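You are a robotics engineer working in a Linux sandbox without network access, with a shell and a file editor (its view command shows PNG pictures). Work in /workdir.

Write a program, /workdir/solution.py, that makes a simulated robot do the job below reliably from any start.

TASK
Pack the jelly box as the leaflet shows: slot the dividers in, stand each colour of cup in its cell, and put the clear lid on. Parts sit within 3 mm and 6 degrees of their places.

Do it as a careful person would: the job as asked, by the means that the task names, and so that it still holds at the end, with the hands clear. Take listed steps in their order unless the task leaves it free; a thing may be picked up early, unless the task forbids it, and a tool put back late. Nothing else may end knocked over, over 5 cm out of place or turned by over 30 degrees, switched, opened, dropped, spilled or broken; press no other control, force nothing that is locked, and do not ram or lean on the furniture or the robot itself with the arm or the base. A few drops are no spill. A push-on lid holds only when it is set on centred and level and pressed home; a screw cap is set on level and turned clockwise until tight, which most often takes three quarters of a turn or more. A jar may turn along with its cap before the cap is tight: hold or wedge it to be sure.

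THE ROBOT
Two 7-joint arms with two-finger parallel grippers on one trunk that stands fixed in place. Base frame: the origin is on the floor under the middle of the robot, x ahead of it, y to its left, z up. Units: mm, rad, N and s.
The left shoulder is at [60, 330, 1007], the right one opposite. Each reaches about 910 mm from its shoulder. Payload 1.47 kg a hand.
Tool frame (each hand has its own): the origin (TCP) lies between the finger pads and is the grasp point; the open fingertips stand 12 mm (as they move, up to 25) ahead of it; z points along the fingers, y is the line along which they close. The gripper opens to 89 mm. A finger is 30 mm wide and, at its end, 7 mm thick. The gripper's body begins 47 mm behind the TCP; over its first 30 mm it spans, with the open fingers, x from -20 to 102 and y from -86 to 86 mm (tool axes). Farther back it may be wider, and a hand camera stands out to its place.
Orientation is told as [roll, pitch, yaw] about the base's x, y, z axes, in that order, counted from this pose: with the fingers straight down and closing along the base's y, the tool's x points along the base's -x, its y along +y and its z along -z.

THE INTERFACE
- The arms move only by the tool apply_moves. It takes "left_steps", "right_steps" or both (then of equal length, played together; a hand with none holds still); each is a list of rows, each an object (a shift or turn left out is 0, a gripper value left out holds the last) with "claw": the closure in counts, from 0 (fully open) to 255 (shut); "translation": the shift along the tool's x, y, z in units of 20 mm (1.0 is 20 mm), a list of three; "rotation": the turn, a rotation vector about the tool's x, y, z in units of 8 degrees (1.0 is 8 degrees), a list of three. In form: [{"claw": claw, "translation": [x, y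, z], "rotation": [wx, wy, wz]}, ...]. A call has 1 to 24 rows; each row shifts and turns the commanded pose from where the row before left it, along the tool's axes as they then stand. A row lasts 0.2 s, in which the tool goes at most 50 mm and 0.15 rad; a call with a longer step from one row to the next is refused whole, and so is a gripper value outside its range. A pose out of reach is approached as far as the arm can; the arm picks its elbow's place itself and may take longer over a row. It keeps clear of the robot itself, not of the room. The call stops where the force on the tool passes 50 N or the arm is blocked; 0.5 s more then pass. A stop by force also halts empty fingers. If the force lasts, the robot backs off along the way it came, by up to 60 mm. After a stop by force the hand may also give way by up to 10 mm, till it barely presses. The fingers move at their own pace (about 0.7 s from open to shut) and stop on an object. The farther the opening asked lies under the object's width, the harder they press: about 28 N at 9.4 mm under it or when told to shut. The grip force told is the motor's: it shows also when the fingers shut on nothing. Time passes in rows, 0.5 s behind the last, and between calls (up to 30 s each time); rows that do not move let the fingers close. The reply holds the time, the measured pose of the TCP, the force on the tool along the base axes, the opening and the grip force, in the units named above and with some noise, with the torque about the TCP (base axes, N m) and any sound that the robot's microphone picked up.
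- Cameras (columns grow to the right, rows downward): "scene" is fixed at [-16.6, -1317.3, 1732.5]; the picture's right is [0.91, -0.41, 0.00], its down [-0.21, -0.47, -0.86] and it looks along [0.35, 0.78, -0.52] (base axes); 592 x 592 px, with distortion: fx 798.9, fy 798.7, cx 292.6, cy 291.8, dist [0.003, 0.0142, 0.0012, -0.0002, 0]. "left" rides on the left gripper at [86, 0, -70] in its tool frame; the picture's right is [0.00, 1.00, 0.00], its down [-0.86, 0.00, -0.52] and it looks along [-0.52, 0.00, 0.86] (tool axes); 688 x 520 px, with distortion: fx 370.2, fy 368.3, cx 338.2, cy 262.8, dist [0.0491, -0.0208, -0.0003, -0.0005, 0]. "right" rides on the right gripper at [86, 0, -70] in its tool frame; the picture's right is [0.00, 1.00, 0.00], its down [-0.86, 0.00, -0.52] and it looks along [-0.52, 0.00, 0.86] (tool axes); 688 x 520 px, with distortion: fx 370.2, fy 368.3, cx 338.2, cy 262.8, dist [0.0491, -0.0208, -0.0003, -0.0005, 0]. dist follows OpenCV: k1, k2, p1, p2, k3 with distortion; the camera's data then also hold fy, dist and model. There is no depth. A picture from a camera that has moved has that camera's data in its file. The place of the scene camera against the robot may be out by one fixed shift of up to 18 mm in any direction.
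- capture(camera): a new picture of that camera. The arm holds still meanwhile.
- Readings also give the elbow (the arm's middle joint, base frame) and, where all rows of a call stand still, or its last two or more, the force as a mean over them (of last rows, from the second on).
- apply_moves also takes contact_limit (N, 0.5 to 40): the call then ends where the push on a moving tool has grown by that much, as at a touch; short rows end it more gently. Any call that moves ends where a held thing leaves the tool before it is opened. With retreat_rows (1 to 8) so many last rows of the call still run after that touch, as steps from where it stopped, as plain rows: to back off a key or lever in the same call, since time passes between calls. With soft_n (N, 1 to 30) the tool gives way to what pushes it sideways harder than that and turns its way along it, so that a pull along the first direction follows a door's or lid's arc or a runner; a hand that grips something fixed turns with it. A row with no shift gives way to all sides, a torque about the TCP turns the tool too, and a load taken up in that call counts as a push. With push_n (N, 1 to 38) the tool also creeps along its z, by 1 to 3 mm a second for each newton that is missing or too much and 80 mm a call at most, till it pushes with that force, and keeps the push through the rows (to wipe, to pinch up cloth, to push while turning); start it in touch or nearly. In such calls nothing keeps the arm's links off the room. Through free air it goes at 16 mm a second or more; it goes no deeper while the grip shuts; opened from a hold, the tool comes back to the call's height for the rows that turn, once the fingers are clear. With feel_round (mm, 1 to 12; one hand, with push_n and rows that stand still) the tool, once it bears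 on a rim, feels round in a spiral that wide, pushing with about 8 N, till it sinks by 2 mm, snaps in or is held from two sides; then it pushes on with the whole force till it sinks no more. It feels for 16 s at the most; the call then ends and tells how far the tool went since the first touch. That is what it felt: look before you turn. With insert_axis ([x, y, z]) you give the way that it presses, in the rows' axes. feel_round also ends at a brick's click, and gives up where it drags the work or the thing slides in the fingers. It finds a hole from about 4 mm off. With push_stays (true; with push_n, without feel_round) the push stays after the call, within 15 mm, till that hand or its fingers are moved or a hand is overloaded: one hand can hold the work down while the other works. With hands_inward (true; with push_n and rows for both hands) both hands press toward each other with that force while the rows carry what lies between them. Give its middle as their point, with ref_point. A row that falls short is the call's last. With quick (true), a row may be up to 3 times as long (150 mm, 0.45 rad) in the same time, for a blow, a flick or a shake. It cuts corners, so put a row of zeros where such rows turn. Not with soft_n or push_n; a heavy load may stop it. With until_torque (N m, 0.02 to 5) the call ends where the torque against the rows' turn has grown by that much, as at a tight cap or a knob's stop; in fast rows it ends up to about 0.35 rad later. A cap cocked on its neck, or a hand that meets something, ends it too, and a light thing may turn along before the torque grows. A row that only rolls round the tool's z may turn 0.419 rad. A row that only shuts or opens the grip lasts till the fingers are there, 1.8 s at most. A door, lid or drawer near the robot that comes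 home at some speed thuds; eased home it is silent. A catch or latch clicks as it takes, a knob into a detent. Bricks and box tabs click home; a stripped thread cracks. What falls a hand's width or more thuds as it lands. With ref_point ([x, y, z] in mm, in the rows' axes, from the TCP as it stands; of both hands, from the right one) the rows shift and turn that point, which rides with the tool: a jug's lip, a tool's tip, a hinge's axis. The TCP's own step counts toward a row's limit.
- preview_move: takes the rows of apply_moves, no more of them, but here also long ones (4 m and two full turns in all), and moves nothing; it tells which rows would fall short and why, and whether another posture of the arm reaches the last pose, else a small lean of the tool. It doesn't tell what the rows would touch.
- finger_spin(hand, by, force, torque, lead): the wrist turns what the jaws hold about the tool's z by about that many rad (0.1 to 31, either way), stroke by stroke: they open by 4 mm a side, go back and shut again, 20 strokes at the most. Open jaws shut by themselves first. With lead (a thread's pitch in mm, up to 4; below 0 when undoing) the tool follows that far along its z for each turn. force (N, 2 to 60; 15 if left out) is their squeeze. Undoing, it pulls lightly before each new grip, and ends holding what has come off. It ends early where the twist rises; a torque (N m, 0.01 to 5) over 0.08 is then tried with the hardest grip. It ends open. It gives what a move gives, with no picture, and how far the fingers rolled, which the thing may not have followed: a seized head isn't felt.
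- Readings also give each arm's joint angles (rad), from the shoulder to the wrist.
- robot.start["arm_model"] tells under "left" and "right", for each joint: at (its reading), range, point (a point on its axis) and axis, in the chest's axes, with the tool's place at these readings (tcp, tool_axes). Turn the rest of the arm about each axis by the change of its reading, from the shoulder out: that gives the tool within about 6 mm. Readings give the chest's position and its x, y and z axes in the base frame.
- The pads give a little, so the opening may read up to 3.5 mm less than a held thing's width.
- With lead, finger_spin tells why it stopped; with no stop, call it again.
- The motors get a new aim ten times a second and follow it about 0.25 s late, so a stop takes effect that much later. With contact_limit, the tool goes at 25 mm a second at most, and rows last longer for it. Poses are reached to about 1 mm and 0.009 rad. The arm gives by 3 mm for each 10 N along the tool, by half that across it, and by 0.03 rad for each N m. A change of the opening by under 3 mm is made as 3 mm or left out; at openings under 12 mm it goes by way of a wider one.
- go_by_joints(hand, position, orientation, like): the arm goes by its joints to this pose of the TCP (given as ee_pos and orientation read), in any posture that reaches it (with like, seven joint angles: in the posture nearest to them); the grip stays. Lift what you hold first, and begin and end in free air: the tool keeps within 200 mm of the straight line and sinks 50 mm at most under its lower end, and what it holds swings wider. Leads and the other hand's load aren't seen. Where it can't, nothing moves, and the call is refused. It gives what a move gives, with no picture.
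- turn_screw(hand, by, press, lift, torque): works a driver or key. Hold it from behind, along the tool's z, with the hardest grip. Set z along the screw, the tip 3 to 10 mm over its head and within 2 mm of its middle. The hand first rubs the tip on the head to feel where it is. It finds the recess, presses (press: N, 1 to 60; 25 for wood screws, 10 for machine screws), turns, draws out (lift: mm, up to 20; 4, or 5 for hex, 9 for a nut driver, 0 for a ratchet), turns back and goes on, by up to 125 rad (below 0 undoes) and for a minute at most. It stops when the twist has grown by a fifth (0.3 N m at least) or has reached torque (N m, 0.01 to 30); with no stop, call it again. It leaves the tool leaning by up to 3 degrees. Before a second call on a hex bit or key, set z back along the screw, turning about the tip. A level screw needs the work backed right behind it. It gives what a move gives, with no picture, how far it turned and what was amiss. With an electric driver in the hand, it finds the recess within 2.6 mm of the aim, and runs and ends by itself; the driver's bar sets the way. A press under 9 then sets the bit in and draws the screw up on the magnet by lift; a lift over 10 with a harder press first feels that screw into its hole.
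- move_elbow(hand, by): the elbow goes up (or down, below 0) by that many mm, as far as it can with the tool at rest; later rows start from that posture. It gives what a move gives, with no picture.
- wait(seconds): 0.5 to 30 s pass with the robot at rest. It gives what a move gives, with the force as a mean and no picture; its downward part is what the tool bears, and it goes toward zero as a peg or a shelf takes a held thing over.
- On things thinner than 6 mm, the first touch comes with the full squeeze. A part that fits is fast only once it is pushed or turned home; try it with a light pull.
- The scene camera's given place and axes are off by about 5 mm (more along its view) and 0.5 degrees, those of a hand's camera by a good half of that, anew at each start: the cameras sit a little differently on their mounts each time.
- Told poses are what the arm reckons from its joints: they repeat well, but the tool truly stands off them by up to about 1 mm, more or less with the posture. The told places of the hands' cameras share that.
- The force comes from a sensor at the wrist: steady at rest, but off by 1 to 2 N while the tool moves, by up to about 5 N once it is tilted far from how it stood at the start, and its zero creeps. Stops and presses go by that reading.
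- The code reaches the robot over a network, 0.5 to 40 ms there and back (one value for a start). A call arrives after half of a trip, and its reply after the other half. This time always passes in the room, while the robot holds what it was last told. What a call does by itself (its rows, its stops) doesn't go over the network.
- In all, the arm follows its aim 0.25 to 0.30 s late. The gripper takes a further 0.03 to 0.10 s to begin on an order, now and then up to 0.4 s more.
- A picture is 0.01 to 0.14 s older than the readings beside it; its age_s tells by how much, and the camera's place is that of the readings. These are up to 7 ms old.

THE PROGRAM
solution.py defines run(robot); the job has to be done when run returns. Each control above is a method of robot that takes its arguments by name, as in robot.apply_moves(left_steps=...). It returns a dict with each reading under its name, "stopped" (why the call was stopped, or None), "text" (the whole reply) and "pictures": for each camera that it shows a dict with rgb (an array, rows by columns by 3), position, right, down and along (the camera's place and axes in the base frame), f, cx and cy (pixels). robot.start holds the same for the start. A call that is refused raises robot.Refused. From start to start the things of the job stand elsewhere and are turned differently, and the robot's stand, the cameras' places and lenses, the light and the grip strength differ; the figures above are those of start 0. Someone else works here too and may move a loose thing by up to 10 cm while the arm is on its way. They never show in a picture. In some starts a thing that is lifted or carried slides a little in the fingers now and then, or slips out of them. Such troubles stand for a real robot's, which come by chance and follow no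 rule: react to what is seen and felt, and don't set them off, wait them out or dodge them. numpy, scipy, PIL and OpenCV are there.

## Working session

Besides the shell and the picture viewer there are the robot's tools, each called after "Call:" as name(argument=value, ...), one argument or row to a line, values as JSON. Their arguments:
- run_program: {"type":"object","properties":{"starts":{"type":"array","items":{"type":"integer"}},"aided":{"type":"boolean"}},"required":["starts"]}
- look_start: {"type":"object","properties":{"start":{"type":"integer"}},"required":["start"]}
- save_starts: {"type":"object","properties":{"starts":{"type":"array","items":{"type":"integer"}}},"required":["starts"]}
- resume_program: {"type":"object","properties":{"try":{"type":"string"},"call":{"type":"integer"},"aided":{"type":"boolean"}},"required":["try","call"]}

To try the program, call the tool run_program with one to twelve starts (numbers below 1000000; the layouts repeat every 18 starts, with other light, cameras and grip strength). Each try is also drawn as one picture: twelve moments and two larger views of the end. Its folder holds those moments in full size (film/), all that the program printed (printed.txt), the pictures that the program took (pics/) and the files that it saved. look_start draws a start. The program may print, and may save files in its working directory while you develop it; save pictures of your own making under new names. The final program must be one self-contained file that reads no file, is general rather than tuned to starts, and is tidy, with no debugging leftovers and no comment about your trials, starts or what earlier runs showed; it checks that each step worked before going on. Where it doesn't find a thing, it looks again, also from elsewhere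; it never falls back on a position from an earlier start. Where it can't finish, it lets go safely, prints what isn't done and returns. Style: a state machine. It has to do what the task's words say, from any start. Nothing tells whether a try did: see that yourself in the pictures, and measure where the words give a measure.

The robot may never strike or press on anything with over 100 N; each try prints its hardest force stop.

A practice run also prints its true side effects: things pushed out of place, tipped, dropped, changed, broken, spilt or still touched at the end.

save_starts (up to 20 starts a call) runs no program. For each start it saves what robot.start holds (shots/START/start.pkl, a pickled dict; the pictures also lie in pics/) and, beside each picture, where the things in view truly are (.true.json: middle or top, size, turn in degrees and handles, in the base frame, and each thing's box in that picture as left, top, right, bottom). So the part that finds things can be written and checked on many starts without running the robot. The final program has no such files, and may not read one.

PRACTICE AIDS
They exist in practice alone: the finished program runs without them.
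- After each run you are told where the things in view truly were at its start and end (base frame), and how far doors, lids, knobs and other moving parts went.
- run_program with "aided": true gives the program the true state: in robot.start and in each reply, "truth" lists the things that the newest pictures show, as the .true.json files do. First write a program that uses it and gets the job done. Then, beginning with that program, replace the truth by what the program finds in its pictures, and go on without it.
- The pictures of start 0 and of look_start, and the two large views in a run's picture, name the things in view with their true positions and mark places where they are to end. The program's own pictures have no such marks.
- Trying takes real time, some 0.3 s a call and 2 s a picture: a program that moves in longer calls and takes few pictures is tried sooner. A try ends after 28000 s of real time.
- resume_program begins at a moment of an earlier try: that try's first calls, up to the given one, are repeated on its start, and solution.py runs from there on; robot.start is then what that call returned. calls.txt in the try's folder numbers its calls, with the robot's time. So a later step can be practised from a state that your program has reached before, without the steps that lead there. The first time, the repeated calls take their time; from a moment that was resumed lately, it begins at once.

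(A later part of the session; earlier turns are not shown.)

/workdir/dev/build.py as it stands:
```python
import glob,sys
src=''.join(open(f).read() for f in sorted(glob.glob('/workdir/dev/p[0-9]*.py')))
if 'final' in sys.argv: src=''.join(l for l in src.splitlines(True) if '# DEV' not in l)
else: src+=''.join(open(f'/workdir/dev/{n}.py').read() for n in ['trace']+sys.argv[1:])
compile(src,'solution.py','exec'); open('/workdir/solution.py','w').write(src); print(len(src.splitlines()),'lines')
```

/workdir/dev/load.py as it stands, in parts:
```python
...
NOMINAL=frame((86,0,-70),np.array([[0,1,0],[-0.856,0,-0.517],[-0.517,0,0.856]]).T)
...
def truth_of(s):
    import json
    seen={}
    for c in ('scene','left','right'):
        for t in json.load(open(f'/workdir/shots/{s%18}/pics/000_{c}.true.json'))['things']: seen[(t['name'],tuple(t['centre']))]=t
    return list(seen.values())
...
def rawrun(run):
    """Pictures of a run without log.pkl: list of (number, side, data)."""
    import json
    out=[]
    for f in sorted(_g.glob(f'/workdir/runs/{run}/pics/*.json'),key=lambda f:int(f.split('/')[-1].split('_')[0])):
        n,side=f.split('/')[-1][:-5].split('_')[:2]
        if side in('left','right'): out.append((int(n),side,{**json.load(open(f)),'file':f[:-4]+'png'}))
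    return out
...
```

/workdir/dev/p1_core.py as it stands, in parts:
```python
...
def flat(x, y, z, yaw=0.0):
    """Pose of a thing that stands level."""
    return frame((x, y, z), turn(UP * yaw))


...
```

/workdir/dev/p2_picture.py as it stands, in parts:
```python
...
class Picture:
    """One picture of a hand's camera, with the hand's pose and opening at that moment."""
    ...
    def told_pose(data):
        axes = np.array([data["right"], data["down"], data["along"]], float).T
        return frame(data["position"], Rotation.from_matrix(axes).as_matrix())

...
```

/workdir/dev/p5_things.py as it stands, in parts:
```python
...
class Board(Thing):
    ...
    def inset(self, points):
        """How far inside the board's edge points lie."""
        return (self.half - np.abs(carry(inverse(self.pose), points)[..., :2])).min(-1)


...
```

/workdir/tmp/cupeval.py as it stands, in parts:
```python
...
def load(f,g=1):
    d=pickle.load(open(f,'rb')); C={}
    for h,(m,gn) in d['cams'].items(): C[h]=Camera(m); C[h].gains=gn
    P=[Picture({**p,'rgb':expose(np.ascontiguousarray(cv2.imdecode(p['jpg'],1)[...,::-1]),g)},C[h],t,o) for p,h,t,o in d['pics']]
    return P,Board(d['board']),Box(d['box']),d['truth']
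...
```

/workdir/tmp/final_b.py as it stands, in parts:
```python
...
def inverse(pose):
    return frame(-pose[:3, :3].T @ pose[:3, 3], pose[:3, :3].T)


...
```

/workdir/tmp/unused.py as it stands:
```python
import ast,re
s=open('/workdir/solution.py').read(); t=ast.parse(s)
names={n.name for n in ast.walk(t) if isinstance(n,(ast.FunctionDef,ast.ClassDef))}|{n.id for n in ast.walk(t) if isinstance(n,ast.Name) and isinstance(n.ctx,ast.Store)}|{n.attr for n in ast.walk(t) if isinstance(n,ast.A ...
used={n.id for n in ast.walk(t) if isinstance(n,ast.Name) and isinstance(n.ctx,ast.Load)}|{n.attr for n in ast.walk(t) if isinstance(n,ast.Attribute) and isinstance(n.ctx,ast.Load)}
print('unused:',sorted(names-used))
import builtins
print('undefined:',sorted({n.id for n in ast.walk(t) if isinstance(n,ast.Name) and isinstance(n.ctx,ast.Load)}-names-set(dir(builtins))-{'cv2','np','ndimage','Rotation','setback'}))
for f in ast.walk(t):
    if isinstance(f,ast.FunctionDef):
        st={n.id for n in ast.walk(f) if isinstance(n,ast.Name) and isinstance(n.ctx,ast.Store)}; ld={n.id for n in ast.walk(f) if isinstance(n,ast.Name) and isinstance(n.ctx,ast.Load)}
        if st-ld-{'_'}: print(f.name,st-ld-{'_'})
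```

```bash
cd /workdir; python3 dev/build.py final; python3 tmp/unused.py; awk 'length>130' solution.py; grep -n "DEV\|say(\|trace(" solution.py; python3 -c "import ast;ast.parse(open('solution.py').read())"; cp solution.py tmp/final_c.py; diff tmp/final_b.py solution.py | grep -c '^[<>]'
```

```text
2310 lines
unused: ['_']
undefined: []
69
```

Call:
run_program(
  starts=[137,124,125,126,127,128],
)

```text
start 137: the program ran to its end; ended at 1205 s after 840 calls; force stops 0; side effects: none; picture: runs/024_start137/film.png
truly, at the start (base frame, mm): blue gift box base middle [522.0, 18.0, 784.0], turned -91.0 degrees; long divider middle [392.0, -234.0, 789.0], turned -91.0 degrees; short divider middle [429.0, -175.0, 789.0], turned -91.0 degrees; short divider middle [427.0, -295.0, 789.0], turned -91.0 degrees; short divider middle [464.0, -236.0, 789.0], turned -91.0 degrees; red jelly cup middle [484.0, 257.0, 792.0], turned -3.0 degrees; orange jelly cup middle [379.0, -70.0, 792.0], turned 23.0 degrees; green jelly cup middle [463.0, 430.0, 777.0], turned -8.0 degrees; purple jelly cup middle [600.0, 389.0, 792.0], turned -104.0 degrees; red jelly cup middle [399.0, 91.0, 792.0], turned -70.0 degrees; orange jelly cup middle [401.0, 319.0, 792.0], turned -6.0 degrees; green jelly cup middle [327.0, 261.0, 777.0], turned -89.0 degrees; purple jelly cup middle [594.0, 260.0, 792.0], turned -51.0 degrees; clear lid middle [571.0, -238.0, 808.0], turned -91.0 degrees; divider holder middle [428.0, -235.0, 777.0], turned -91.0 degrees; brown work board middle [502.0, 19.0, 764.0], turned -91.0 degrees
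truly, at the end (base frame, mm): blue gift box base middle [524.0, 19.0, 784.0], turned -91.0 degrees; long divider middle [523.0, 19.0, 788.0], turned -91.0 degrees; short divider middle [522.0, -31.0, 788.0], turned -1.0 degrees; short divider middle [524.0, 19.0, 788.0], turned -1.0 degrees; short divider middle [524.0, 69.0, 788.0], turned -1.0 degrees; red jelly cup middle [500.0, 95.0, 796.0], turned -64.0 degrees; orange jelly cup middle [498.0, 43.0, 796.0], turned 112.0 degrees; green jelly cup middle [498.0, -6.0, 796.0], turned -147.0 degrees; purple jelly cup middle [551.0, 94.0, 796.0], turned -136.0 degrees; red jelly cup middle [547.0, -56.0, 796.0], turned -70.0 degrees; orange jelly cup middle [549.0, -7.0, 796.0], turned 38.0 degrees; green jelly cup middle [550.0, 44.0, 796.0], turned 166.0 degrees; purple jelly cup middle [497.0, -57.0, 796.0], turned -100.0 degrees; clear lid middle [524.0, 19.0, 812.0], turned -91.0 degrees; divider holder middle [427.0, -235.0, 777.0], turned -91.0 degrees
The box is packed and the lid is on.

start 124: the program ran to its end; ended at 1109 s after 806 calls; force stops 0; side effects: none; picture: runs/024_start124/film.png
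truly, at the start (base frame, mm): blue gift box base middle [625.0, -40.0, 784.0], turned -90.0 degrees; long divider middle [499.0, -295.0, 789.0], turned -90.0 degrees; short divider middle [535.0, -235.0, 789.0], turned -90.0 degrees; short divider middle [535.0, -355.0, 789.0], turned -90.0 degrees; short divider middle [571.0, -295.0, 789.0], turned -90.0 degrees; red jelly cup middle [514.0, 11.0, 792.0], turned 25.0 degrees; orange jelly cup middle [476.0, 278.0, 792.0], turned 84.0 degrees; green jelly cup middle [513.0, 379.0, 777.0], turned 8.0 degrees; purple jelly cup middle [482.0, 209.0, 792.0], turned 176.0 degrees; red jelly cup middle [547.0, 209.0, 792.0], turned 134.0 degrees; orange jelly cup middle [567.0, 123.0, 792.0], turned -22.0 degrees; green jelly cup middle [705.0, 213.0, 792.0], turned 49.0 degrees; purple jelly cup middle [629.0, 378.0, 777.0], turned -174.0 degrees; clear lid middle [678.0, -295.0, 808.0], turned -90.0 degrees; brown work board middle [605.0, -40.0, 764.0], turned -90.0 degrees; divider holder middle [535.0, -295.0, 777.0], turned -90.0 degrees
truly, at the end (base frame, mm): blue gift box base middle [626.0, -40.0, 784.0], turned -90.0 degrees; long divider middle [626.0, -40.0, 788.0], turned -90.0 degrees; short divider middle [626.0, -90.0, 788.0], turned -1.0 degrees; short divider middle [626.0, 11.0, 788.0], turned 0.0 degrees; short divider middle [626.0, -39.0, 788.0], turned 0.0 degrees; red jelly cup middle [600.0, 36.0, 796.0], turned 84.0 degrees; orange jelly cup middle [652.0, -66.0, 796.0], turned 68.0 degrees; green jelly cup middle [651.0, -14.0, 796.0], turned 79.0 degrees; purple jelly cup middle [601.0, -115.0, 796.0], turned 175.0 degrees; red jelly cup middle [652.0, -115.0, 796.0], turned 117.0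 degrees; orange jelly cup middle [601.0, -14.0, 796.0], turned 68.0 degrees; green jelly cup middle [601.0, -65.0, 796.0], turned 108.0 degrees; purple jelly cup middle [652.0, 35.0, 796.0], turned -149.0 degrees; clear lid middle [626.0, -40.0, 812.0], turned -90.0 degrees; divider holder middle [534.0, -295.0, 777.0], turned -91.0 degrees
The box is packed and the lid is on.

start 125: the program ran to its end; ended at 1035 s after 762 calls; force stops 0; side effects: none; picture: runs/024_start125/film.png
truly, at the start (base frame, mm): blue gift box base middle [675.0, 60.0, 784.0], turned -90.0 degrees; long divider middle [549.0, -195.0, 789.0], turned -90.0 degrees; short divider middle [585.0, -135.0, 789.0], turned -90.0 degrees; short divider middle [585.0, -255.0, 789.0], turned -90.0 degrees; short divider middle [621.0, -195.0, 789.0], turned -90.0 degrees; red jelly cup middle [553.0, 479.0, 777.0], turned 174.0 degrees; orange jelly cup middle [578.0, 71.0, 792.0], turned -93.0 degrees; green jelly cup middle [530.0, 262.0, 792.0], turned 64.0 degrees; purple jelly cup middle [513.0, 101.0, 792.0], turned 57.0 degrees; red jelly cup middle [777.0, 383.0, 792.0], turned 157.0 degrees; orange jelly cup middle [559.0, 187.0, 792.0], turned 70.0 degrees; green jelly cup middle [689.0, 389.0, 792.0], turned -166.0 degrees; purple jelly cup middle [633.0, 227.0, 792.0], turned -98.0 degrees; clear lid middle [728.0, -195.0, 808.0], turned -90.0 degrees; divider holder middle [585.0, -195.0, 777.0], turned -90.0 degrees; brown work board middle [655.0, 60.0, 764.0], turned -90.0 degrees
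truly, at the end (base frame, mm): blue gift box base middle [675.0, 60.0, 784.0], turned -90.0 degrees; long divider middle [675.0, 60.0, 788.0], turned 90.0 degrees; short divider middle [675.0, 59.0, 788.0], turned 0.0 degrees; short divider middle [675.0, 110.0, 788.0], turned 0.0 degrees; short divider middle [675.0, 9.0, 788.0], turned 0.0 degrees; red jelly cup middle [701.0, -17.0, 796.0], turned 82.0 degrees; orange jelly cup middle [651.0, 85.0, 796.0], turned -33.0 degrees; green jelly cup middle [650.0, 34.0, 796.0], turned -11.0 degrees; purple jelly cup middle [651.0, -16.0, 796.0], turned 57.0 degrees; red jelly cup middle [649.0, 134.0, 796.0], turned 97.0 degrees; orange jelly cup middle [700.0, 35.0, 796.0], turned 85.0 degrees; green jelly cup middle [700.0, 85.0, 796.0], turned 59.0 degrees; purple jelly cup middle [702.0, 135.0, 796.0], turned -53.0 degrees; clear lid middle [676.0, 59.0, 812.0], turned -90.0 degrees
truly, parts that move: upper blank right front tab turns from 90 (shut) to 0 (open) degrees: -0 at the start, -0 to -0 on the way, -0 at the end
The box is packed and the lid is on.

start 126: the program ran to its end; ended at 1765 s after 1319 calls; force stops 0; side effects: none; picture: runs/024_start126/film.png
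truly, at the start (base frame, mm): blue gift box base middle [628.0, 16.0, 784.0], turned -90.0 degrees; long divider middle [501.0, -238.0, 789.0], turned -90.0 degrees; short divider middle [537.0, -178.0, 789.0], turned -90.0 degrees; short divider middle [536.0, -298.0, 789.0], turned -90.0 degrees; short divider middle [573.0, -238.0, 789.0], turned -90.0 degrees; red jelly cup middle [507.0, 169.0, 792.0], turned 91.0 degrees; orange jelly cup middle [533.0, 72.0, 792.0], turned -79.0 degrees; green jelly cup middle [689.0, 328.0, 792.0], turned -157.0 degrees; purple jelly cup middle [475.0, 99.0, 792.0], turned 167.0 degrees; red jelly cup middle [480.0, 286.0, 792.0], turned 165.0 degrees; orange jelly cup middle [689.0, 257.0, 792.0], turned -146.0 degrees; green jelly cup middle [505.0, 11.0, 792.0], turned 88.0 degrees; purple jelly cup middle [495.0, -72.0, 792.0], turned 140.0 degrees; clear lid middle [680.0, -239.0, 808.0], turned -90.0 degrees; divider holder middle [537.0, -238.0, 777.0], turned -90.0 degrees; brown work board middle [608.0, 17.0, 764.0], turned -90.0 degrees
truly, at the end (base frame, mm): blue gift box base middle [677.0, 78.0, 784.0], turned -90.0 degrees; long divider middle [677.0, 78.0, 788.0], turned -90.0 degrees; short divider middle [677.0, 78.0, 788.0], turned 180.0 degrees; short divider middle [676.0, 28.0, 788.0], turned -1.0 degrees; short divider middle [677.0, 128.0, 788.0], turned -1.0 degrees; red jelly cup middle [652.0, 154.0, 796.0], turned 151.0 degrees; orange jelly cup middle [701.0, 53.0, 796.0], turned -34.0 degrees; green jelly cup middle [652.0, 53.0, 796.0], turned -172.0 degrees; purple jelly cup middle [652.0, 2.0, 796.0], turned -103.0 degrees; red jelly cup middle [702.0, 3.0, 796.0], turned 180.0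 degrees; orange jelly cup middle [652.0, 105.0, 796.0], turned -176.0 degrees; green jelly cup middle [703.0, 103.0, 796.0], turned 132.0 degrees; purple jelly cup middle [702.0, 152.0, 796.0], turned -175.0 degrees; clear lid middle [676.0, 77.0, 812.0], turned -91.0 degrees
setback: the box's floor is not where it seemed to be
setback: the long divider has slipped out of the fingers
setback: the short divider has slipped out of the fingers
setback: the fingers missed the short divider
setback: the short divider has slipped out of the fingers
The box is packed and the lid is on.

start 127: the program ran to its end; ended at 953 s after 725 calls; force stops 0; side effects: none; picture: runs/024_start127/film.png
truly, at the start (base frame, mm): blue gift box base middle [509.0, 1.0, 784.0], turned -167.0 degrees; long divider middle [443.0, -233.0, 789.0], turned -90.0 degrees; short divider middle [479.0, -173.0, 789.0], turned -90.0 degrees; short divider middle [479.0, -293.0, 789.0], turned -90.0 degrees; short divider middle [515.0, -233.0, 789.0], turned -90.0 degrees; red jelly cup middle [406.0, 172.0, 792.0], turned 65.0 degrees; orange jelly cup middle [506.0, 127.0, 792.0], turned -104.0 degrees; green jelly cup middle [544.0, 187.0, 792.0], turned 96.0 degrees; purple jelly cup middle [416.0, 269.0, 792.0], turned -138.0 degrees; red jelly cup middle [660.0, 197.0, 792.0], turned -62.0 degrees; orange jelly cup middle [635.0, 275.0, 792.0], turned 79.0 degrees; green jelly cup middle [477.0, 228.0, 792.0], turned -96.0 degrees; purple jelly cup middle [451.0, 394.0, 792.0], turned -82.0 degrees; clear lid middle [622.0, -233.0, 808.0], turned -90.0 degrees; divider holder middle [479.0, -233.0, 777.0], turned -90.0 degrees; brown work board middle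 [549.0, 22.0, 764.0], turned -90.0 degrees
truly, at the end (base frame, mm): blue gift box base middle [510.0, 1.0, 784.0], turned -167.0 degrees; long divider middle [511.0, 2.0, 788.0], turned 13.0 degrees; short divider middle [511.0, 2.0, 788.0], turned -77.0 degrees; short divider middle [462.0, -9.0, 788.0], turned -77.0 degrees; short divider middle [560.0, 13.0, 788.0], turned -77.0 degrees; red jelly cup middle [442.0, -40.0, 796.0], turned 63.0 degrees; orange jelly cup middle [530.0, 31.0, 796.0], turned 164.0 degrees; green jelly cup middle [481.0, 20.0, 796.0], turned 4.0 degrees; purple jelly cup middle [590.0, -7.0, 796.0], turned 86.0 degrees; red jelly cup middle [578.0, 43.0, 796.0], turned 11.0 degrees; orange jelly cup middle [491.0, -29.0, 796.0], turned 31.0 degrees; green jelly cup middle [541.0, -16.0, 796.0], turned -142.0 degrees; purple jelly cup middle [432.0, 9.0, 796.0], turned -143.0 degrees; clear lid middle [510.0, 2.0, 812.0], turned 13.0 degrees
The box is packed and the lid is on.

start 128: the program ran to its end; ended at 3341 s after 2163 calls; force stops 0; side effects: jelly cup0 on the floor; picture: runs/024_start128/film.png
truly, at the start (base frame, mm): blue gift box base middle [608.0, 123.0, 784.0], turned 3.0 degrees; long divider middle [499.0, -95.0, 789.0], turned -90.0 degrees; short divider middle [535.0, -35.0, 789.0], turned -90.0 degrees; short divider middle [535.0, -155.0, 789.0], turned -90.0 degrees; short divider middle [571.0, -95.0, 789.0], turned -90.0 degrees; red jelly cup middle [419.0, 474.0, 777.0], turned 59.0 degrees; orange jelly cup middle [426.0, 195.0, 777.0], turned 60.0 degrees; green jelly cup middle [471.0, 303.0, 792.0], turned 96.0 degrees; purple jelly cup middle [679.0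, 477.0, 792.0], turned 21.0 degrees; red jelly cup middle [727.0, 360.0, 792.0], turned 29.0 degrees; orange jelly cup middle [672.0, 553.0, 783.0], turned 23.0 degrees; green jelly cup middle [524.0, 493.0, 792.0], turned 86.0 degrees; purple jelly cup middle [461.0, 376.0, 792.0], turned 103.0 degrees; clear lid middle [678.0, -95.0, 808.0], turned -90.0 degrees; divider holder middle [535.0, -95.0, 777.0], turned -90.0 degrees; brown work board middle [605.0, 160.0, 764.0], turned -90.0 degrees
truly, at the end (base frame, mm): blue gift box base middle [608.0, 122.0, 784.0], turned 3.0 degrees; long divider middle [608.0, 122.0, 788.0], turned 3.0 degrees; short divider middle [659.0, 125.0, 788.0], turned -87.0 degrees; short divider middle [558.0, 118.0, 788.0], turned -87.0 degrees; short divider middle [609.0, 122.0, 788.0], turned -87.0 degrees; orange jelly cup middle [584.0, 95.0, 796.0], turned 150.0 degrees; green jelly cup middle [583.0, 145.0, 796.0], turned 41.0 degrees; purple jelly cup middle [686.0, 100.0, 796.0], turned 70.0 degrees; red jelly cup middle [682.0, 151.0, 796.0], turned -12.0 degrees; orange jelly cup middle [633.0, 148.0, 796.0], turned 20.0 degrees; green jelly cup middle [635.0, 98.0, 796.0], turned 89.0 degrees; purple jelly cup middle [532.0, 142.0, 796.0], turned 17.0 degrees; clear lid middle [678.0, -95.0, 808.0], turned -90.0 degrees
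setback: the orange cup has slipped out of the fingers
setback: the red cup has slipped out of the fingers
setback: not found: red cup
setback: not found: red cup
setback: not found: red cup
setback: no way to get hold of: red cup
setback: not found: red cup
setback: not found: red cup
setback: no way to get hold of: red cup
setback: not found: red cup
setback: not found: red cup
setback: no way to get hold of: red cup
setback: no way to get hold of: red cup
Not done: red cup, lid
```

View /workdir/runs/024_start128/film.png

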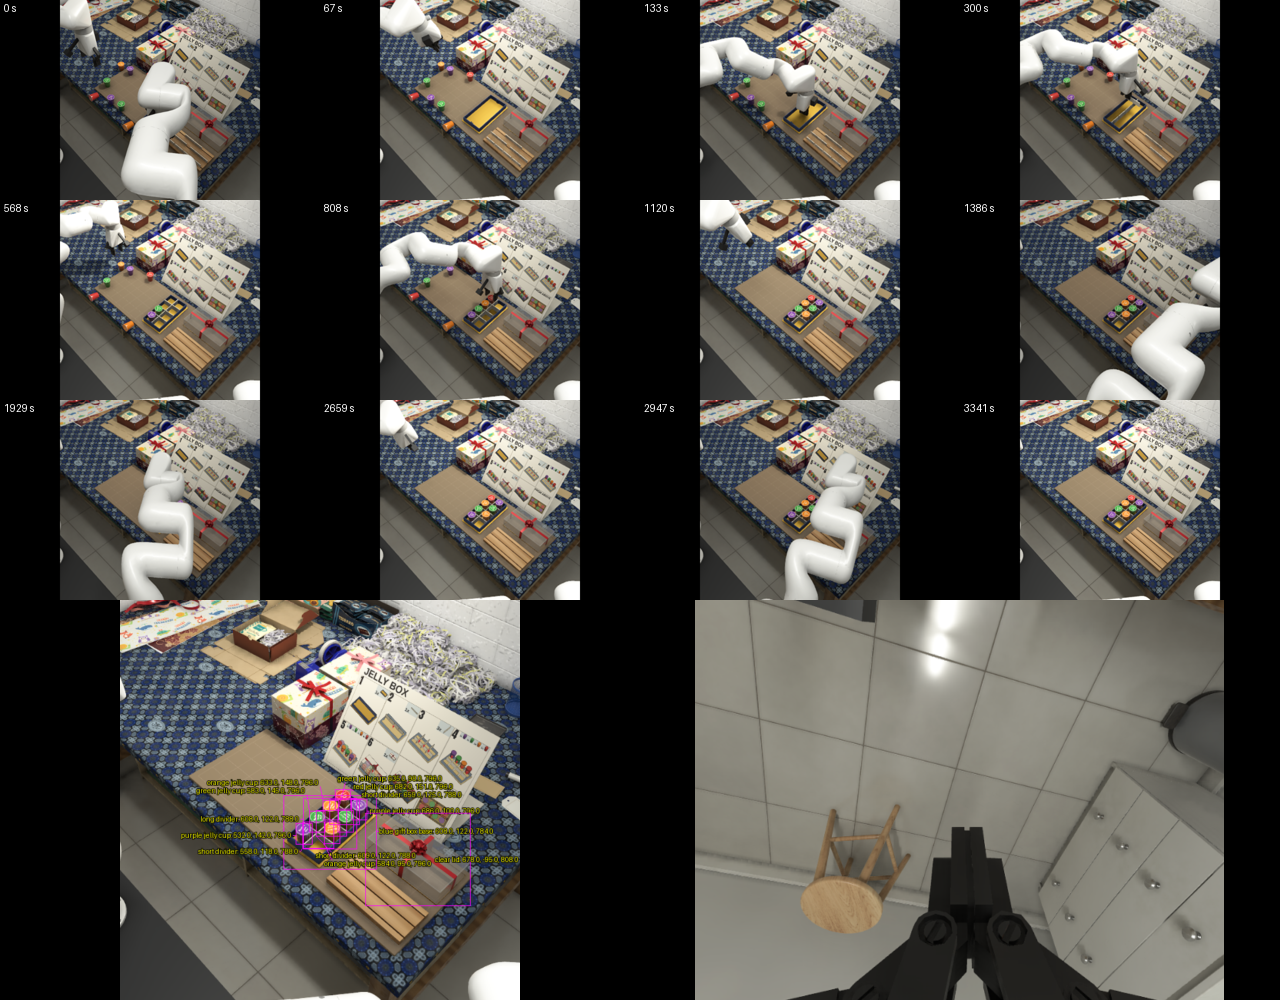

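```bash
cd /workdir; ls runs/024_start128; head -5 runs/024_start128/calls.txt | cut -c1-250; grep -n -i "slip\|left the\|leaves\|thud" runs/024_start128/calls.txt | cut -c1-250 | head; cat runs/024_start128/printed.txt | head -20
```

```text
calls.txt
film
film.png
pics
printed.txt
solution.py
1 2.8 s go_by_joints
2 5.5 s go_by_joints
3 8.2 s go_by_joints
4 9.6 s apply_moves
5 10.6 s go_by_joints
setback: the orange cup has slipped out of the fingers
setback: the red cup has slipped out of the fingers
setback: not found: red cup
setback: not found: red cup
setback: not found: red cup
setback: no way to get hold of: red cup
setback: not found: red cup
setback: not found: red cup
setback: no way to get hold of: red cup
setback: not found: red cup
setback: not found: red cup
setback: no way to get hold of: red cup
setback: no way to get hold of: red cup
Not done: red cup, lid
```

```bash
cd /workdir; cat tmp/n8.py; python3 - <<'EOF'
exec(open('/workdir/dev/load.py').read())
R=rawrun('024_start128')
import json
print({k:v for k,v in R[5][2].items() if k not in('dist',)})
calls={int(l.split()[0]):float(l.split()[1]) for l in open('runs/024_start128/calls.txt')}
print(len(R))
for i,(n,s,d) in enumerate(R):
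    tool=Picture.told_pose(d)@inverse(NOMINAL)
    if 120<i<200: print(i,n,s[0],tool[:3,3].round(),tool[:3,2].round(2))
EOF
```

```text
import sys
exec(open('/workdir/dev/load.py').read())
R=rawrun(sys.argv[1])[2:]
def im(i):
    a=cv2.resize(cv2.imread(R[i][2]['file']),None,fx=.62,fy=.62,interpolation=cv2.INTER_AREA); cv2.putText(a,str(i),(5,20),0,.7,(0,0,255),2); return a
sheet([im(int(i)) for i in sys.argv[2:]],4)
{'position': [473.5, 5.4, 1190.6], 'right': [-0.0003, 1.0, 0.0007], 'down': [0.856, -0.0, 0.517], 'along': [0.517, 0.0007, -0.856], 'f': 370.2, 'cx': 338.2, 'cy': 262.8, 'fy': 368.3, 'model': 'radial', 'age_s': 0.097, 'file': '/workdir/runs/024_start128/pics/019_right.png'}
512
121 661 l [680. 175. 916.] [ 0. -0. -1.]
122 664 l [705. 153. 916.] [-0. -0. -1.]
123 669 l [500. 493. 912.] [ 0.  0. -1.]
124 672 l [522. 518. 911.] [-0.  0. -1.]
125 675 l [524. 493. 890.] [-0.  0. -1.]
126 687 l [633.  98. 896.] [-0.  0. -1.]
127 690 l [634.  98. 868.] [ 0.  0. -1.]
128 703 l [633. 121. 916.] [ 0.  0. -1.]
129 706 l [657.  99. 916.] [-0. -0. -1.]
130 711 l [656. 475. 911.] [-0.  0. -1.]
131 714 l [678. 501. 912.] [-0.  0. -1.]
132 717 l [679. 477. 890.] [ 0.  0. -1.]
133 729 l [684. 100. 897.] [ 0.  0. -1.]
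134 732 l [685. 101. 868.] [-0. -0. -1.]
135 746 l [684. 124. 916.] [ 0. -0. -1.]
136 749 l [661. 100. 916.] [ 0. -0. -1.]
137 754 l [425. 170. 896.] [ 0.  0. -1.]
138 757 l [401. 194. 896.] [ 0.  0. -1.]
139 762 l [404. 195. 855.] [ 0.3 -0.  -1. ]
140 785 l [492. 273. 912.] [-0.  0. -1.]
141 788 l [463. 256. 912.] [-0.  0. -1.]
142 791 l [485. 252. 891.] [-0.  0. -1.]
143 803 l [584.  95. 897.] [ 0.  0. -1.]
144 806 l [584.  95. 868.] [ 0.  0. -1.]
145 818 l [585.  72. 915.] [-0. -0. -1.]
146 821 l [560.  94. 916.] [ 0. -0. -1.]
147 825 l [559.  94. 914.] [ 0. -0. -1.]
148 828 l [584.  72. 914.] [-0.  0. -1.]
149 833 l [421. 450. 896.] [ 0.  0. -1.]
150 837 l [445. 473. 896.] [-0.  0. -1.]
151 840 l [398. 477. 856.] [ 0.3 -0.  -1. ]
152 854 l [ 350.   86. 1160.] [-0.  0. -1.]
153 857 l [ 350.  135. 1160.] [-0.  0. -1.]
154 861 l [ 539.   86. 1160.] [ 0. -0. -1.]
155 864 l [ 539.  136. 1160.] [ 0. -0. -1.]
156 867 l [ 489.   86. 1160.] [ 0.4 -0.  -0.9]
157 870 l [ 490.  136. 1160.] [ 0.4 -0.  -0.9]
158 876 l [ 489.  356. 1160.] [ 0.4 -0.  -0.9]
159 879 l [ 489.  405. 1159.] [ 0.4  0.  -0.9]
160 884 l [ 540.  356. 1159.] [-0. -0. -1.]
161 887 l [ 539.  406. 1160.] [-0. -0. -1.]
162 892 l [ 350.  356. 1160.] [-0.  0. -1.]
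163 895 l [ 350.  406. 1159.] [-0.  0. -1.]
164 903 r [ 349. -114. 1161.] [-0. -0. -1.]
165 906 r [ 350.  -65. 1161.] [-0. -0. -1.]
166 909 r [ 539. -114. 1161.] [ 0.  0. -1.]
167 912 r [ 539.  -65. 1161.] [ 0.  0. -1.]
168 916 r [ 490. -115. 1161.] [ 0.4  0.  -0.9]
169 919 r [ 489.  -64. 1161.] [ 0.4  0.  -0.9]
170 924 r [ 490. -365. 1161.] [ 0.4 -0.  -0.9]
171 927 r [ 489. -314. 1161.] [ 0.4 -0.  -0.9]
172 932 r [ 540. -365. 1161.] [ 0.  0. -1.]
173 936 r [ 539. -315. 1162.] [ 0.  0. -1.]
174 941 r [ 350. -364. 1161.] [-0.  0. -1.]
175 944 r [ 350. -315. 1161.] [-0.  0. -1.]
176 951 l [678. 501. 944.] [ 0.6  0.1 -0.8]
177 956 l [720. 476. 909.] [ 0.6  0.1 -0.8]
178 960 l [698. 391. 895.] [ 0.6  0.1 -0.8]
179 963 l [746. 417. 923.] [ 0.4  0.1 -0.9]
180 970 r [ 644. -123.  943.] [ 0. -0. -1.]
181 973 r [ 667. -100.  943.] [-0.  0. -1.]
182 976 r [664. -50. 937.] [ 0.2  0.1 -1. ]
183 979 r [687. -27. 944.] [ 0.2  0.1 -1. ]
184 985 l [607. 146. 962.] [-0.  0. -1.]
185 989 l [632. 123. 963.] [-0.  0. -1.]
186 994 l [ 369.  156. 1120.] [-0. -0. -1.]
187 997 l [ 369.  206. 1120.] [-0. -0. -1.]
188 1001 l [ 560.  156. 1119.] [ 0. -0. -1.]
189 1004 l [ 559.  206. 1120.] [ 0. -0. -1.]
190 1007 l [ 509.  156. 1120.] [ 0.4  0.  -0.9]
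191 1010 l [ 509.  205. 1120.] [ 0.4  0.  -0.9]
192 1015 l [ 510.  426. 1119.] [ 0.4  0.  -0.9]
193 1018 l [ 509.  476. 1120.] [ 0.4  0.  -0.9]
194 1021 l [ 559.  425. 1120.] [ 0. -0. -1.]
195 1024 l [ 559.  476. 1120.] [ 0. -0. -1.]
196 1027 l [ 369.  426. 1120.] [ 0.  0. -1.]
197 1030 l [ 369.  476. 1120.] [ 0.  0. -1.]
198 1038 r [ 370.  -44. 1121.] [ 0.  0. -1.]
199 1041 r [ 369.    6. 1121.] [ 0.  0. -1.]
```

```bash
cd /workdir; python3 tmp/n8.py 024_start128 135 137 147 148 149 160 161 156; sed -n 836,856p runs/024_start128/calls.txt
```

```text
836 1135.1 s capture
837 1136.0 s apply_moves
838 1136.8 s apply_moves
839 1136.8 s capture
840 1139.6 s go_by_joints
841 1142.3 s go_by_joints
842 1145.0 s go_by_joints
843 1146.6 s apply_moves
844 1148.9 s go_by_joints
845 1150.3 s go_by_joints
846 1151.9 s apply_moves
847 1151.9 s capture
848 1152.9 s apply_moves
849 1153.6 s apply_moves
850 1153.7 s capture
851 1155.1 s go_by_joints
852 1155.9 s apply_moves
853 1155.9 s capture
854 1156.9 s apply_moves
855 1157.6 s apply_moves
856 1157.6 s capture
```

View /workdir/tmp/m.png

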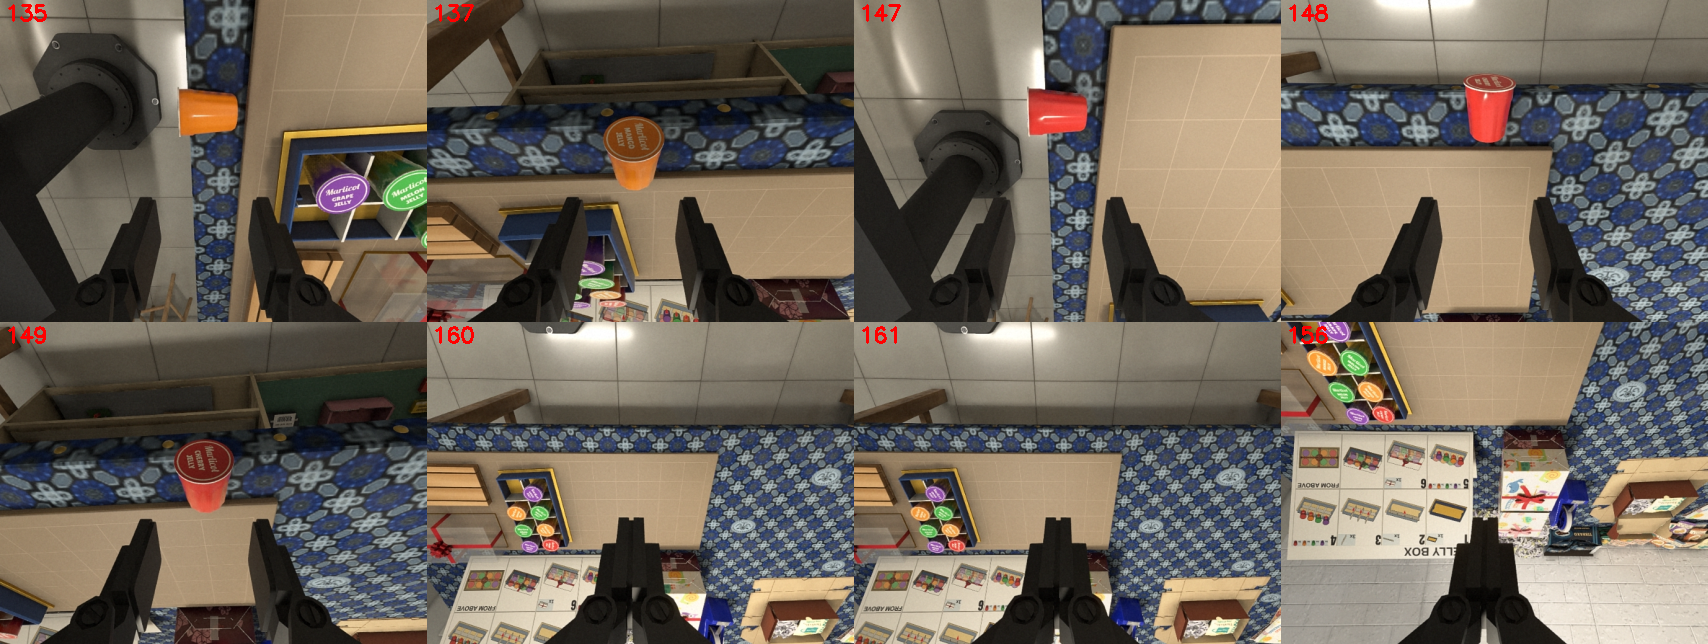

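```bash
cd /workdir; awk '/capture/{c++} c>=149 && c<=151{print c": "$0}' runs/024_start128/calls.txt; echo; awk '/capture/{c++} c>=138 && c<=138{print c": "$0}' runs/024_start128/calls.txt; sed -n 330,450p dev/p5_things.py
```

```text
149: 782 1063.5 s capture
149: 783 1075.1 s go_by_joints
149: 784 1075.9 s apply_moves
150: 785 1075.9 s capture
150: 786 1077.2 s apply_moves
150: 787 1080.7 s apply_moves
150: 788 1083.1 s apply_moves
150: 789 1085.6 s apply_moves
150: 790 1086.6 s apply_moves
150: 791 1088.3 s apply_moves
150: 792 1090.0 s apply_moves
150: 793 1090.9 s apply_moves
150: 794 1092.1 s apply_moves
150: 795 1094.8 s go_by_joints
150: 796 1097.3 s go_by_joints
150: 797 1099.9 s go_by_joints
150: 798 1100.7 s apply_moves
151: 799 1100.7 s capture
151: 800 1101.7 s apply_moves
151: 801 1102.4 s apply_moves

138: 709 960.5 s capture
138: 710 961.7 s apply_moves
138: 711 965.3 s apply_moves
138: 712 967.6 s apply_moves
138: 713 970.4 s apply_moves
138: 714 971.4 s apply_moves
138: 715 973.1 s apply_moves
138: 716 974.5 s apply_moves
138: 717 976.4 s go_by_joints
138: 718 977.8 s go_by_joints
138: 719 979.3 s go_by_joints
138: 720 980.5 s apply_moves
138: 721 985.6 s apply_moves
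138: 722 987.8 s apply_moves
138: 723 989.3 s apply_moves
138: 724 990.0 s apply_moves
138: 725 991.2 s apply_moves
138: 726 992.1 s apply_moves
138: 727 993.7 s apply_moves
138: 728 995.1 s apply_moves
138: 729 996.4 s apply_moves
138: 730 998.3 s go_by_joints
138: 731 999.0 s apply_moves
        along = np.cross(UP, ROUND)
        return [(whiteness, joined([(self.at(0), along, -ROUND), (self.at(1), along, ROUND)]))]


class Cup(Thing):
    height, foot, rim, label = 46.0, 13.7, 18.5, 20.3
    span, taper = 50.0, (rim - foot) / height
    prone = np.pi / 2 - np.arctan(taper)
    blocks = [block((-16, 16), (-16, 16), (0, 46))]
    legs = ((20, 3), (5, 3), (-9, 2.5))

    def __init__(self, pose, colour):
        super().__init__(pose)
        self.colour, self.name = colour, colour + " cup"

    def distance(self, points):
        local = carry(inverse(self.pose), points)
        return post_distance(local, self.foot + self.taper * np.clip(local[..., 2], 0, self.height), 0, self.height)

    def spins(self, pose):
        return np.radians(np.arange(0, 360, 15) if pose[2, 2] ** 2 > 0.9 else (0, 15, -15, 180, 195, 165))

    def skin(self):
        return np.vstack([ROUND[::4] * (self.foot + self.taper * z) + UP * z for z in (0, 23, 46)])

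    def grips(self):
        """By the rim from above."""
        grips = []
        for lean in range(-36, 37, 12):
            aside = -np.clip(lean * 0.4, -7, 7)
            grips.append(Grip(abs(lean), UP * 44.5, 0, lean, depth_for(10.5, lean, aside), aside, 37, 47, 32, 44))
        return grips

    def other_grips(self):
        """From the side or by the foot, for cups that have fallen over. The first is the best for standing one up."""
        grips = []
        for lean, z, width, cost in ((68, 40, 37, 40), (58, 40, 37, 42), (48, 40, 37, 52), (84, 36, 37, 60),
                                     (104, 20, 35, 70), (120, 14, 33, 80), (135, 14, 33, 90), (148, 12, 32, 110),
                                     (135, 8, 31, 115), (135, 3, 30, 135), (165, 3, 30, 140)):
            wide = width + (10 if z > 3 else 7)
            for sign in (-1, 1):
                for depth, aside, extra in ((10, 0, 0), (9, 7, 5), (9, -7, 5), (7, 0, 10)):
                    grips.append(Grip(cost + extra, UP * z, 0, sign * lean, depth, aside, width, wide, width - 5, wide - 1))
        return grips

    def refit(self, pictures, hiding):
        if self.tilt() < 0.3:
            pose, _ = best_shift(pictures, self, self.pose, grid(12, 2.0, (-8, -4, 0, 4, 8)), 3.0, hiding)
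            pose, _ = best_shift(pictures, self, pose, grid(2.5, 0.8, (-2, 0, 2)), 1.5, hiding)
            return fit_outline(pictures, self, pose, (2, 2, 2, 0, 0, 0), (3, 2), hiding)
        pose, _ = best_shift(pictures, self, self.pose, grid(12, 2.0), 4.0, hiding)
        fit = fit_outline(pictures, self, pose, (4, 4, 4, 12, 4 if abs(self.tilt() - self.prone) < 0.1 else 12, 0),
                          (12, 8, 5, 3), hiding)
        axis = fit.pose[:3, 2]
        fit.pose[:3, :3] = turn(UP * np.arctan2(axis[1], axis[0])) @ turn([0, np.arccos(axis[2]), 0])
        return fit

    def refit_held(self, picture):
        """Between the pads it can slide in their plane and swing. The label's white ring tells by how much."""
        top = self.pose @ frame(UP * self.height)
        sight = carry(inverse(top), picture.eye[:3, 3]) * [1, 0, 1]
        sight /= np.linalg.norm(sight)
        if sight[2] < 0.3:
            return Fit(self.pose, [0], [0])
        steps = np.meshgrid(np.arange(-14, 14.1, 0.5), np.arange(-3, 3.1, 0.5), np.arange(-12, 13, 2))
        slides = np.reshape(steps, (3, -1)).T @ [np.cross([0, 1, 0], sight), [0, 1, 0], sight]
        ring, found = Ring(np.zeros(3), True), []
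        for swing in np.radians([0, -6, 6, -12, 12, -18, 18, -24, 24] if sight[2] < 0.95 else [0]):
            axes = turn([0, swing, 0])
            circles = [carry(top, ring.at(share)[::2] @ axes.T + slides[:, None]) for share in (-0.5, 0.5, 1.5)]
            inside, on, outside = [whiteness(picture.colours(picture.project(circle))) for circle in circles]
            scores = np.tanh((on - np.maximum(inside, outside)) / 0.2).mean(1)
            found.append((scores.max() - 0.2 * (swing != 0), swing != 0, top @ frame(slides[scores.argmax()], axes)))
            if found[0][0] > 0.8:
                break
        self.raw = [f[0] for f in found]  # DEV
        score, swung, start = max(found, key=lambda option: option[0])
        if score < 0.4:
            return Fit(self.pose, [0], [0])
        fit = fit_outline([picture], ring, start, (2, 1, 2, 0, 3 * swung, 0), (2, 2))
        # Its distance shows only roughly, and as a rule it slides straight down.
        seen = inverse(top) @ fit.pose
        fit.pose = top @ shifted(seen, -np.clip(seen[0, 3] / sight[0], -4, 4) * sight) @ frame(-UP * self.height)
        return fit

    def body_cue(self, colours):
        return likeness(colours, self.colour)

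    def label_cue(self, colours):
        return 0.5 * likeness(colours, self.colour) + np.log(colours.max(-1) + 12)

    def outlines(self, eye):
        """From above the label and its white ring. The glossy body shows well only from the side."""
        along, top = np.cross(UP, ROUND), UP * self.height
        distance = np.linalg.norm(eye - top)
        steepness, outlines = (eye[2] - self.height) / distance, []
        if steepness > 0.45:
            outlines.append((self.label_cue, (ROUND * self.label + top, along, ROUND)))
            if distance < 260:
                outlines += Ring(top).outlines(eye)
        if steepness < (0.7 if distance < 260 else 0.45):
            outlines.append((self.body_cue, self.silhouette(eye)))
        return outlines

    def fillings(self, pictures):
        """For each colour of cup, how much of it the pictures show on the cup's side or on its label."""
        outward = np.tile(ROUND[::2], (3, 1))
        heights = np.repeat([[8], [18], [28]], len(outward) // 3, axis=0)
        side = outward * (self.foot + self.taper * heights) + UP * heights
        label = outward * heights / 2 + UP * self.height
        shares = []
        for points, normals in ((side, outward), (label, UP)):
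            points, colours = carry(self.pose, points), [np.zeros((8, 3))]
            for picture in pictures:
                sight, pixels = picture.eye[:3, 3] - points, picture.project(points)
                facing = np.sum(sight @ self.pose[:3, :3] * normals, 1) > 0.45 * np.linalg.norm(sight, axis=1)
                colours.append(picture.colours(pixels[facing & picture.shows(pixels)]))
            shares.append([likeness(np.vstack(colours), colour).mean() for colour in COLOURS])
        return dict(zip(COLOURS, np.max(shares, axis=0)))

    def silhouette(self, eye):
```

```bash
cd /workdir; sed -n 140,207p dev/p7_arm.py; grep -n "def solve" -A32 dev/p1_core.py; grep -n "def gap_between" -A6 dev/p1_core.py; python3 - <<'EOF'
exec(open('/workdir/dev/load.py').read())
for s in range(18):
    T=truth_of(s); b=[t for t in T if 'board' in t['name']]
    if not b: print(s,'no board'); continue
    B=Board(flat(*b[0]['centre'][:2],760,np.radians(b[0]['yaw'])))
    print(s,[(t['name'][:3],round(float(B.inset(np.array(t['centre'],float)))),t['centre'][0]<b[0]['centre'][0]) for t in T if ('cup' in t['name'] or 'divider' in t['name'] or 'lid' in t['name']) and 'holder' not in t['name'] and B.inset(np.array(t['centre'],float))<30])
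EOF
```

```text
        """How many cells deep each cell lies in a region; reckoned slice by slice, to spare memory."""
        nearest = ndimage.distance_transform_edt(region, return_distances=False, return_indices=True)
        depth, cells = np.zeros(region.shape, np.float32), np.indices(region.shape[1:])
        for x in range(len(region)):
            depth[x] = np.sqrt((nearest[0, x] - x) ** 2 + np.sum((nearest[1:, x] - cells) ** 2, axis=0))
        return depth

    def distance(self, points):
        return ndimage.map_coordinates(self.field, ((points - self.corner) / self.STEP).T, order=1, mode="nearest")


class Room:
    """What is known of the table. Till it has been seen, all below `floor` counts as taken.

    The depth maps make the clutter look fatter than it is; where a thing is hemmed in, `leeway` mm are taken off."""

    def __init__(self, arms, floor):
        self.floor, self.clutter, self.leeway = floor, None, 0
        self.board, self.holder, self.box, self.things = None, None, None, []
        self.arms = arms

    def solids(self):
        return [thing for thing in (self.board, self.holder, self.box, *self.things) if thing is not None]

    def map_clutter(self, points):
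        known = self.box.holds(points) if self.board is None else self.board.inset(points) > -5
        for thing in (self.box, *self.things):
            near = thing.near(points, 14)
            known[near] |= thing.distance(points[near]) < 14
        self.clutter = Clutter(points, self.box.pose[2, 3], known)

    def covers(self, *ignored):
        return [cover for thing in self.solids() if thing is not self.board and thing not in ignored for cover in thing.covers()]

    def distance(self, points, ignored=()):
        """From each point to the nearest obstacle; exact up to 80 mm."""
        spots = points.reshape(-1, 3)
        nearest = spots[:, 2] - self.floor
        if self.clutter is not None:
            nearest = np.minimum(nearest, self.clutter.distance(spots) + self.leeway)
        low = np.flatnonzero(spots[:, 2] < self.floor + 180)
        for thing in self.solids():
            if thing not in ignored:
                near = low[thing.near(spots[low], 80)]
                nearest[near] = np.minimum(nearest[near], thing.distance(spots[near]))
        return nearest.reshape(points.shape[:-1])

    def hand_room(self, arm, poses, opening, ignored=(), load=None):
        """For each tool pose, the room to spare round the hand and round the points of its load."""
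        points, keep = hand_skin(opening)
        if load is not None:
            points, keep = np.vstack([points, load]), np.r_[keep, np.full(len(load), 3.0)]
        points = np.einsum("nij,kj->nki", poses[:, :3, :3], points) + poses[:, None, :3, 3]
        spare = (self.distance(points, ignored) - keep).min(1)
        for each in self.arms:
            spare = np.minimum(spare, post_distance(points - each.linkage.shoulder, 130, -1000, 120).min(1))
            if each is not arm:
                spare = np.minimum(spare, post_distance(points - each.parking[:3, 3], 140, -50, 500).min(1))
                if each.load is not None and each.load not in ignored:
                    hand = placed(each.pose, HAND_BODY + finger_blocks(each.opening))
                    spare = np.minimum(spare, (block_distance(hand, points) - keep).min(1))
        return np.minimum(spare, AMPLE)

    def arm_room(self, arm, joints):
        """The same for the forearm in each posture."""
        links = arm.linkage.forward(joints)[1][:, 3:]
        points = np.concatenate([links[:, :-1] + share * np.diff(links, axis=1) for share in (0.25, 0.5, 0.75, 1)], 1)
        return np.minimum(self.distance(points, (self.board,)).min(1) - 65, AMPLE)
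124:    def solve(self, poses, seeds=None, margin=0.15):
125-        """Elbow-up postures for tool poses, and whether each reaches its pose."""
126-        poses = np.array(poses).reshape(-1, 4, 4)
127-        joints = self._seeds(poses) if seeds is None else np.array(np.broadcast_to(seeds, (len(poses), 7)))
128-        low, high = self.low + margin, self.high - margin
129-        low[3] = 0.55
130-        for step in range(30):
131-            error, jacobian = self._error(joints, poses)
132-            pull = np.zeros_like(joints)
133-            if seeds is None and step < 20:
134-                pull[:, 2] = -0.3 * joints[:, 2]
135-            for _ in range(2):
136-                rest = error - np.einsum("nij,nj->ni", jacobian, pull)
137-                normal = jacobian @ jacobian.transpose(0, 2, 1) + 25.0 * np.eye(6)
138-                change = pull + np.einsum("nij,ni->nj", jacobian, np.linalg.solve(normal, rest[..., None])[..., 0])
139-                pinned = ((joints <= low) & (change < 0)) | ((joints >= high) & (change > 0))
140-                if not pinned.any():
141-                    break
142-                jacobian = jacobian * ~pinned[:, None, :]
143-            change /= np.maximum(1.0, np.abs(change).max(1, keepdims=True) / 0.4)
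144-            joints = np.clip(joints + change, low, high)
145-        return joints, np.linalg.norm(self._error(joints, poses)[0], axis=1) < 1.0
146-
147-    def _error(self, joints, poses):
148-        now, points, lines = self.forward(joints)
149-        spin = turn_vector(poses[:, :3, :3] @ now[:, :3, :3].transpose(0, 2, 1))
150-        error = np.hstack([poses[:, :3, 3] - now[:, :3, 3], 200.0 * spin])
151-        jacobian = np.concatenate([np.cross(lines, now[:, None, :3, 3] - points), 200.0 * lines], axis=2)
152-        return error, jacobian.transpose(0, 2, 1)
153-
154-    def _seeds(self, poses):
155-        wrist = poses[:, :3, 3] - 247.0 * poses[:, :3, 2] - self.shoulder
156-        joints = np.tile([0.0, 0.2, 0.0, 1.7, 0.0, 1.25, 0.0], (len(poses), 1))
81:def gap_between(a, b):
82-    """Distance (mm) and angle (rad) between two poses."""
83-    return np.linalg.norm(a[:3, 3] - b[:3, 3]), np.linalg.norm(turn_vector(a[:3, :3].T @ b[:3, :3]))
84-
85-
86-def pointing(yaw, lean=0.0):
87-    """Tool axes: fingers down, turned by yaw, leaning so that the camera's side rises (lean > 0)."""
0 [('pur', 12, True), ('red', 17, True)]
1 [('red', 2, True), ('pur', 12, True), ('pur', 3, True)]
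2 [('red', -41, True), ('ora', -34, True), ('gre', 11, True), ('red', 23, False), ('ora', -18, False), ('pur', 1, True)]
3 [('red', 25, False), ('gre', -41, True), ('red', 16, True), ('gre', 19, True)]
4 [('red', -36, True), ('gre', -42, True), ('pur', 13, True), ('red', 16, True), ('ora', 17, False), ('gre', 4, True)]
5 [('ora', -36, True), ('gre', 13, False), ('red', 18, False), ('ora', 20, True), ('gre', 20, True)]
6 [('ora', 19, True), ('gre', -36, False), ('ora', -31, True), ('gre', 20, True)]
7 [('ora', -33, True), ('gre', 20, False), ('pur', -42, False)]
8 [('gre', 4, True), ('pur', 23, True)]
9 [('pur', -16, False), ('ora', -20, True), ('gre', -46, True), ('pur', 28, True)]
10 [('ora', -19, True), ('ora', -45, False), ('gre', -32, True), ('pur', 8, True)]
11 [('ora', 24, True), ('gre', -35, True), ('pur', 3, False), ('gre', -34, True)]
12 [('red', 13, True), ('pur', -19, True), ('red', 19, False), ('gre', -17, True), ('pur', 28, True)]
13 [('red', -36, True), ('red', 23, True), ('ora', 28, True), ('gre', -46, False), ('pur', 27, False)]
14 [('ora', 19, True), ('gre', -39, True), ('red', 6, True), ('pur', 24, False)]
15 [('red', -41, True), ('ora', -45, True), ('red', 11, False), ('gre', 11, True), ('pur', -32, True)]
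16 [('ora', 16, True), ('gre', -44, True), ('pur', 22, True), ('pur', -43, False)]
17 no board
```

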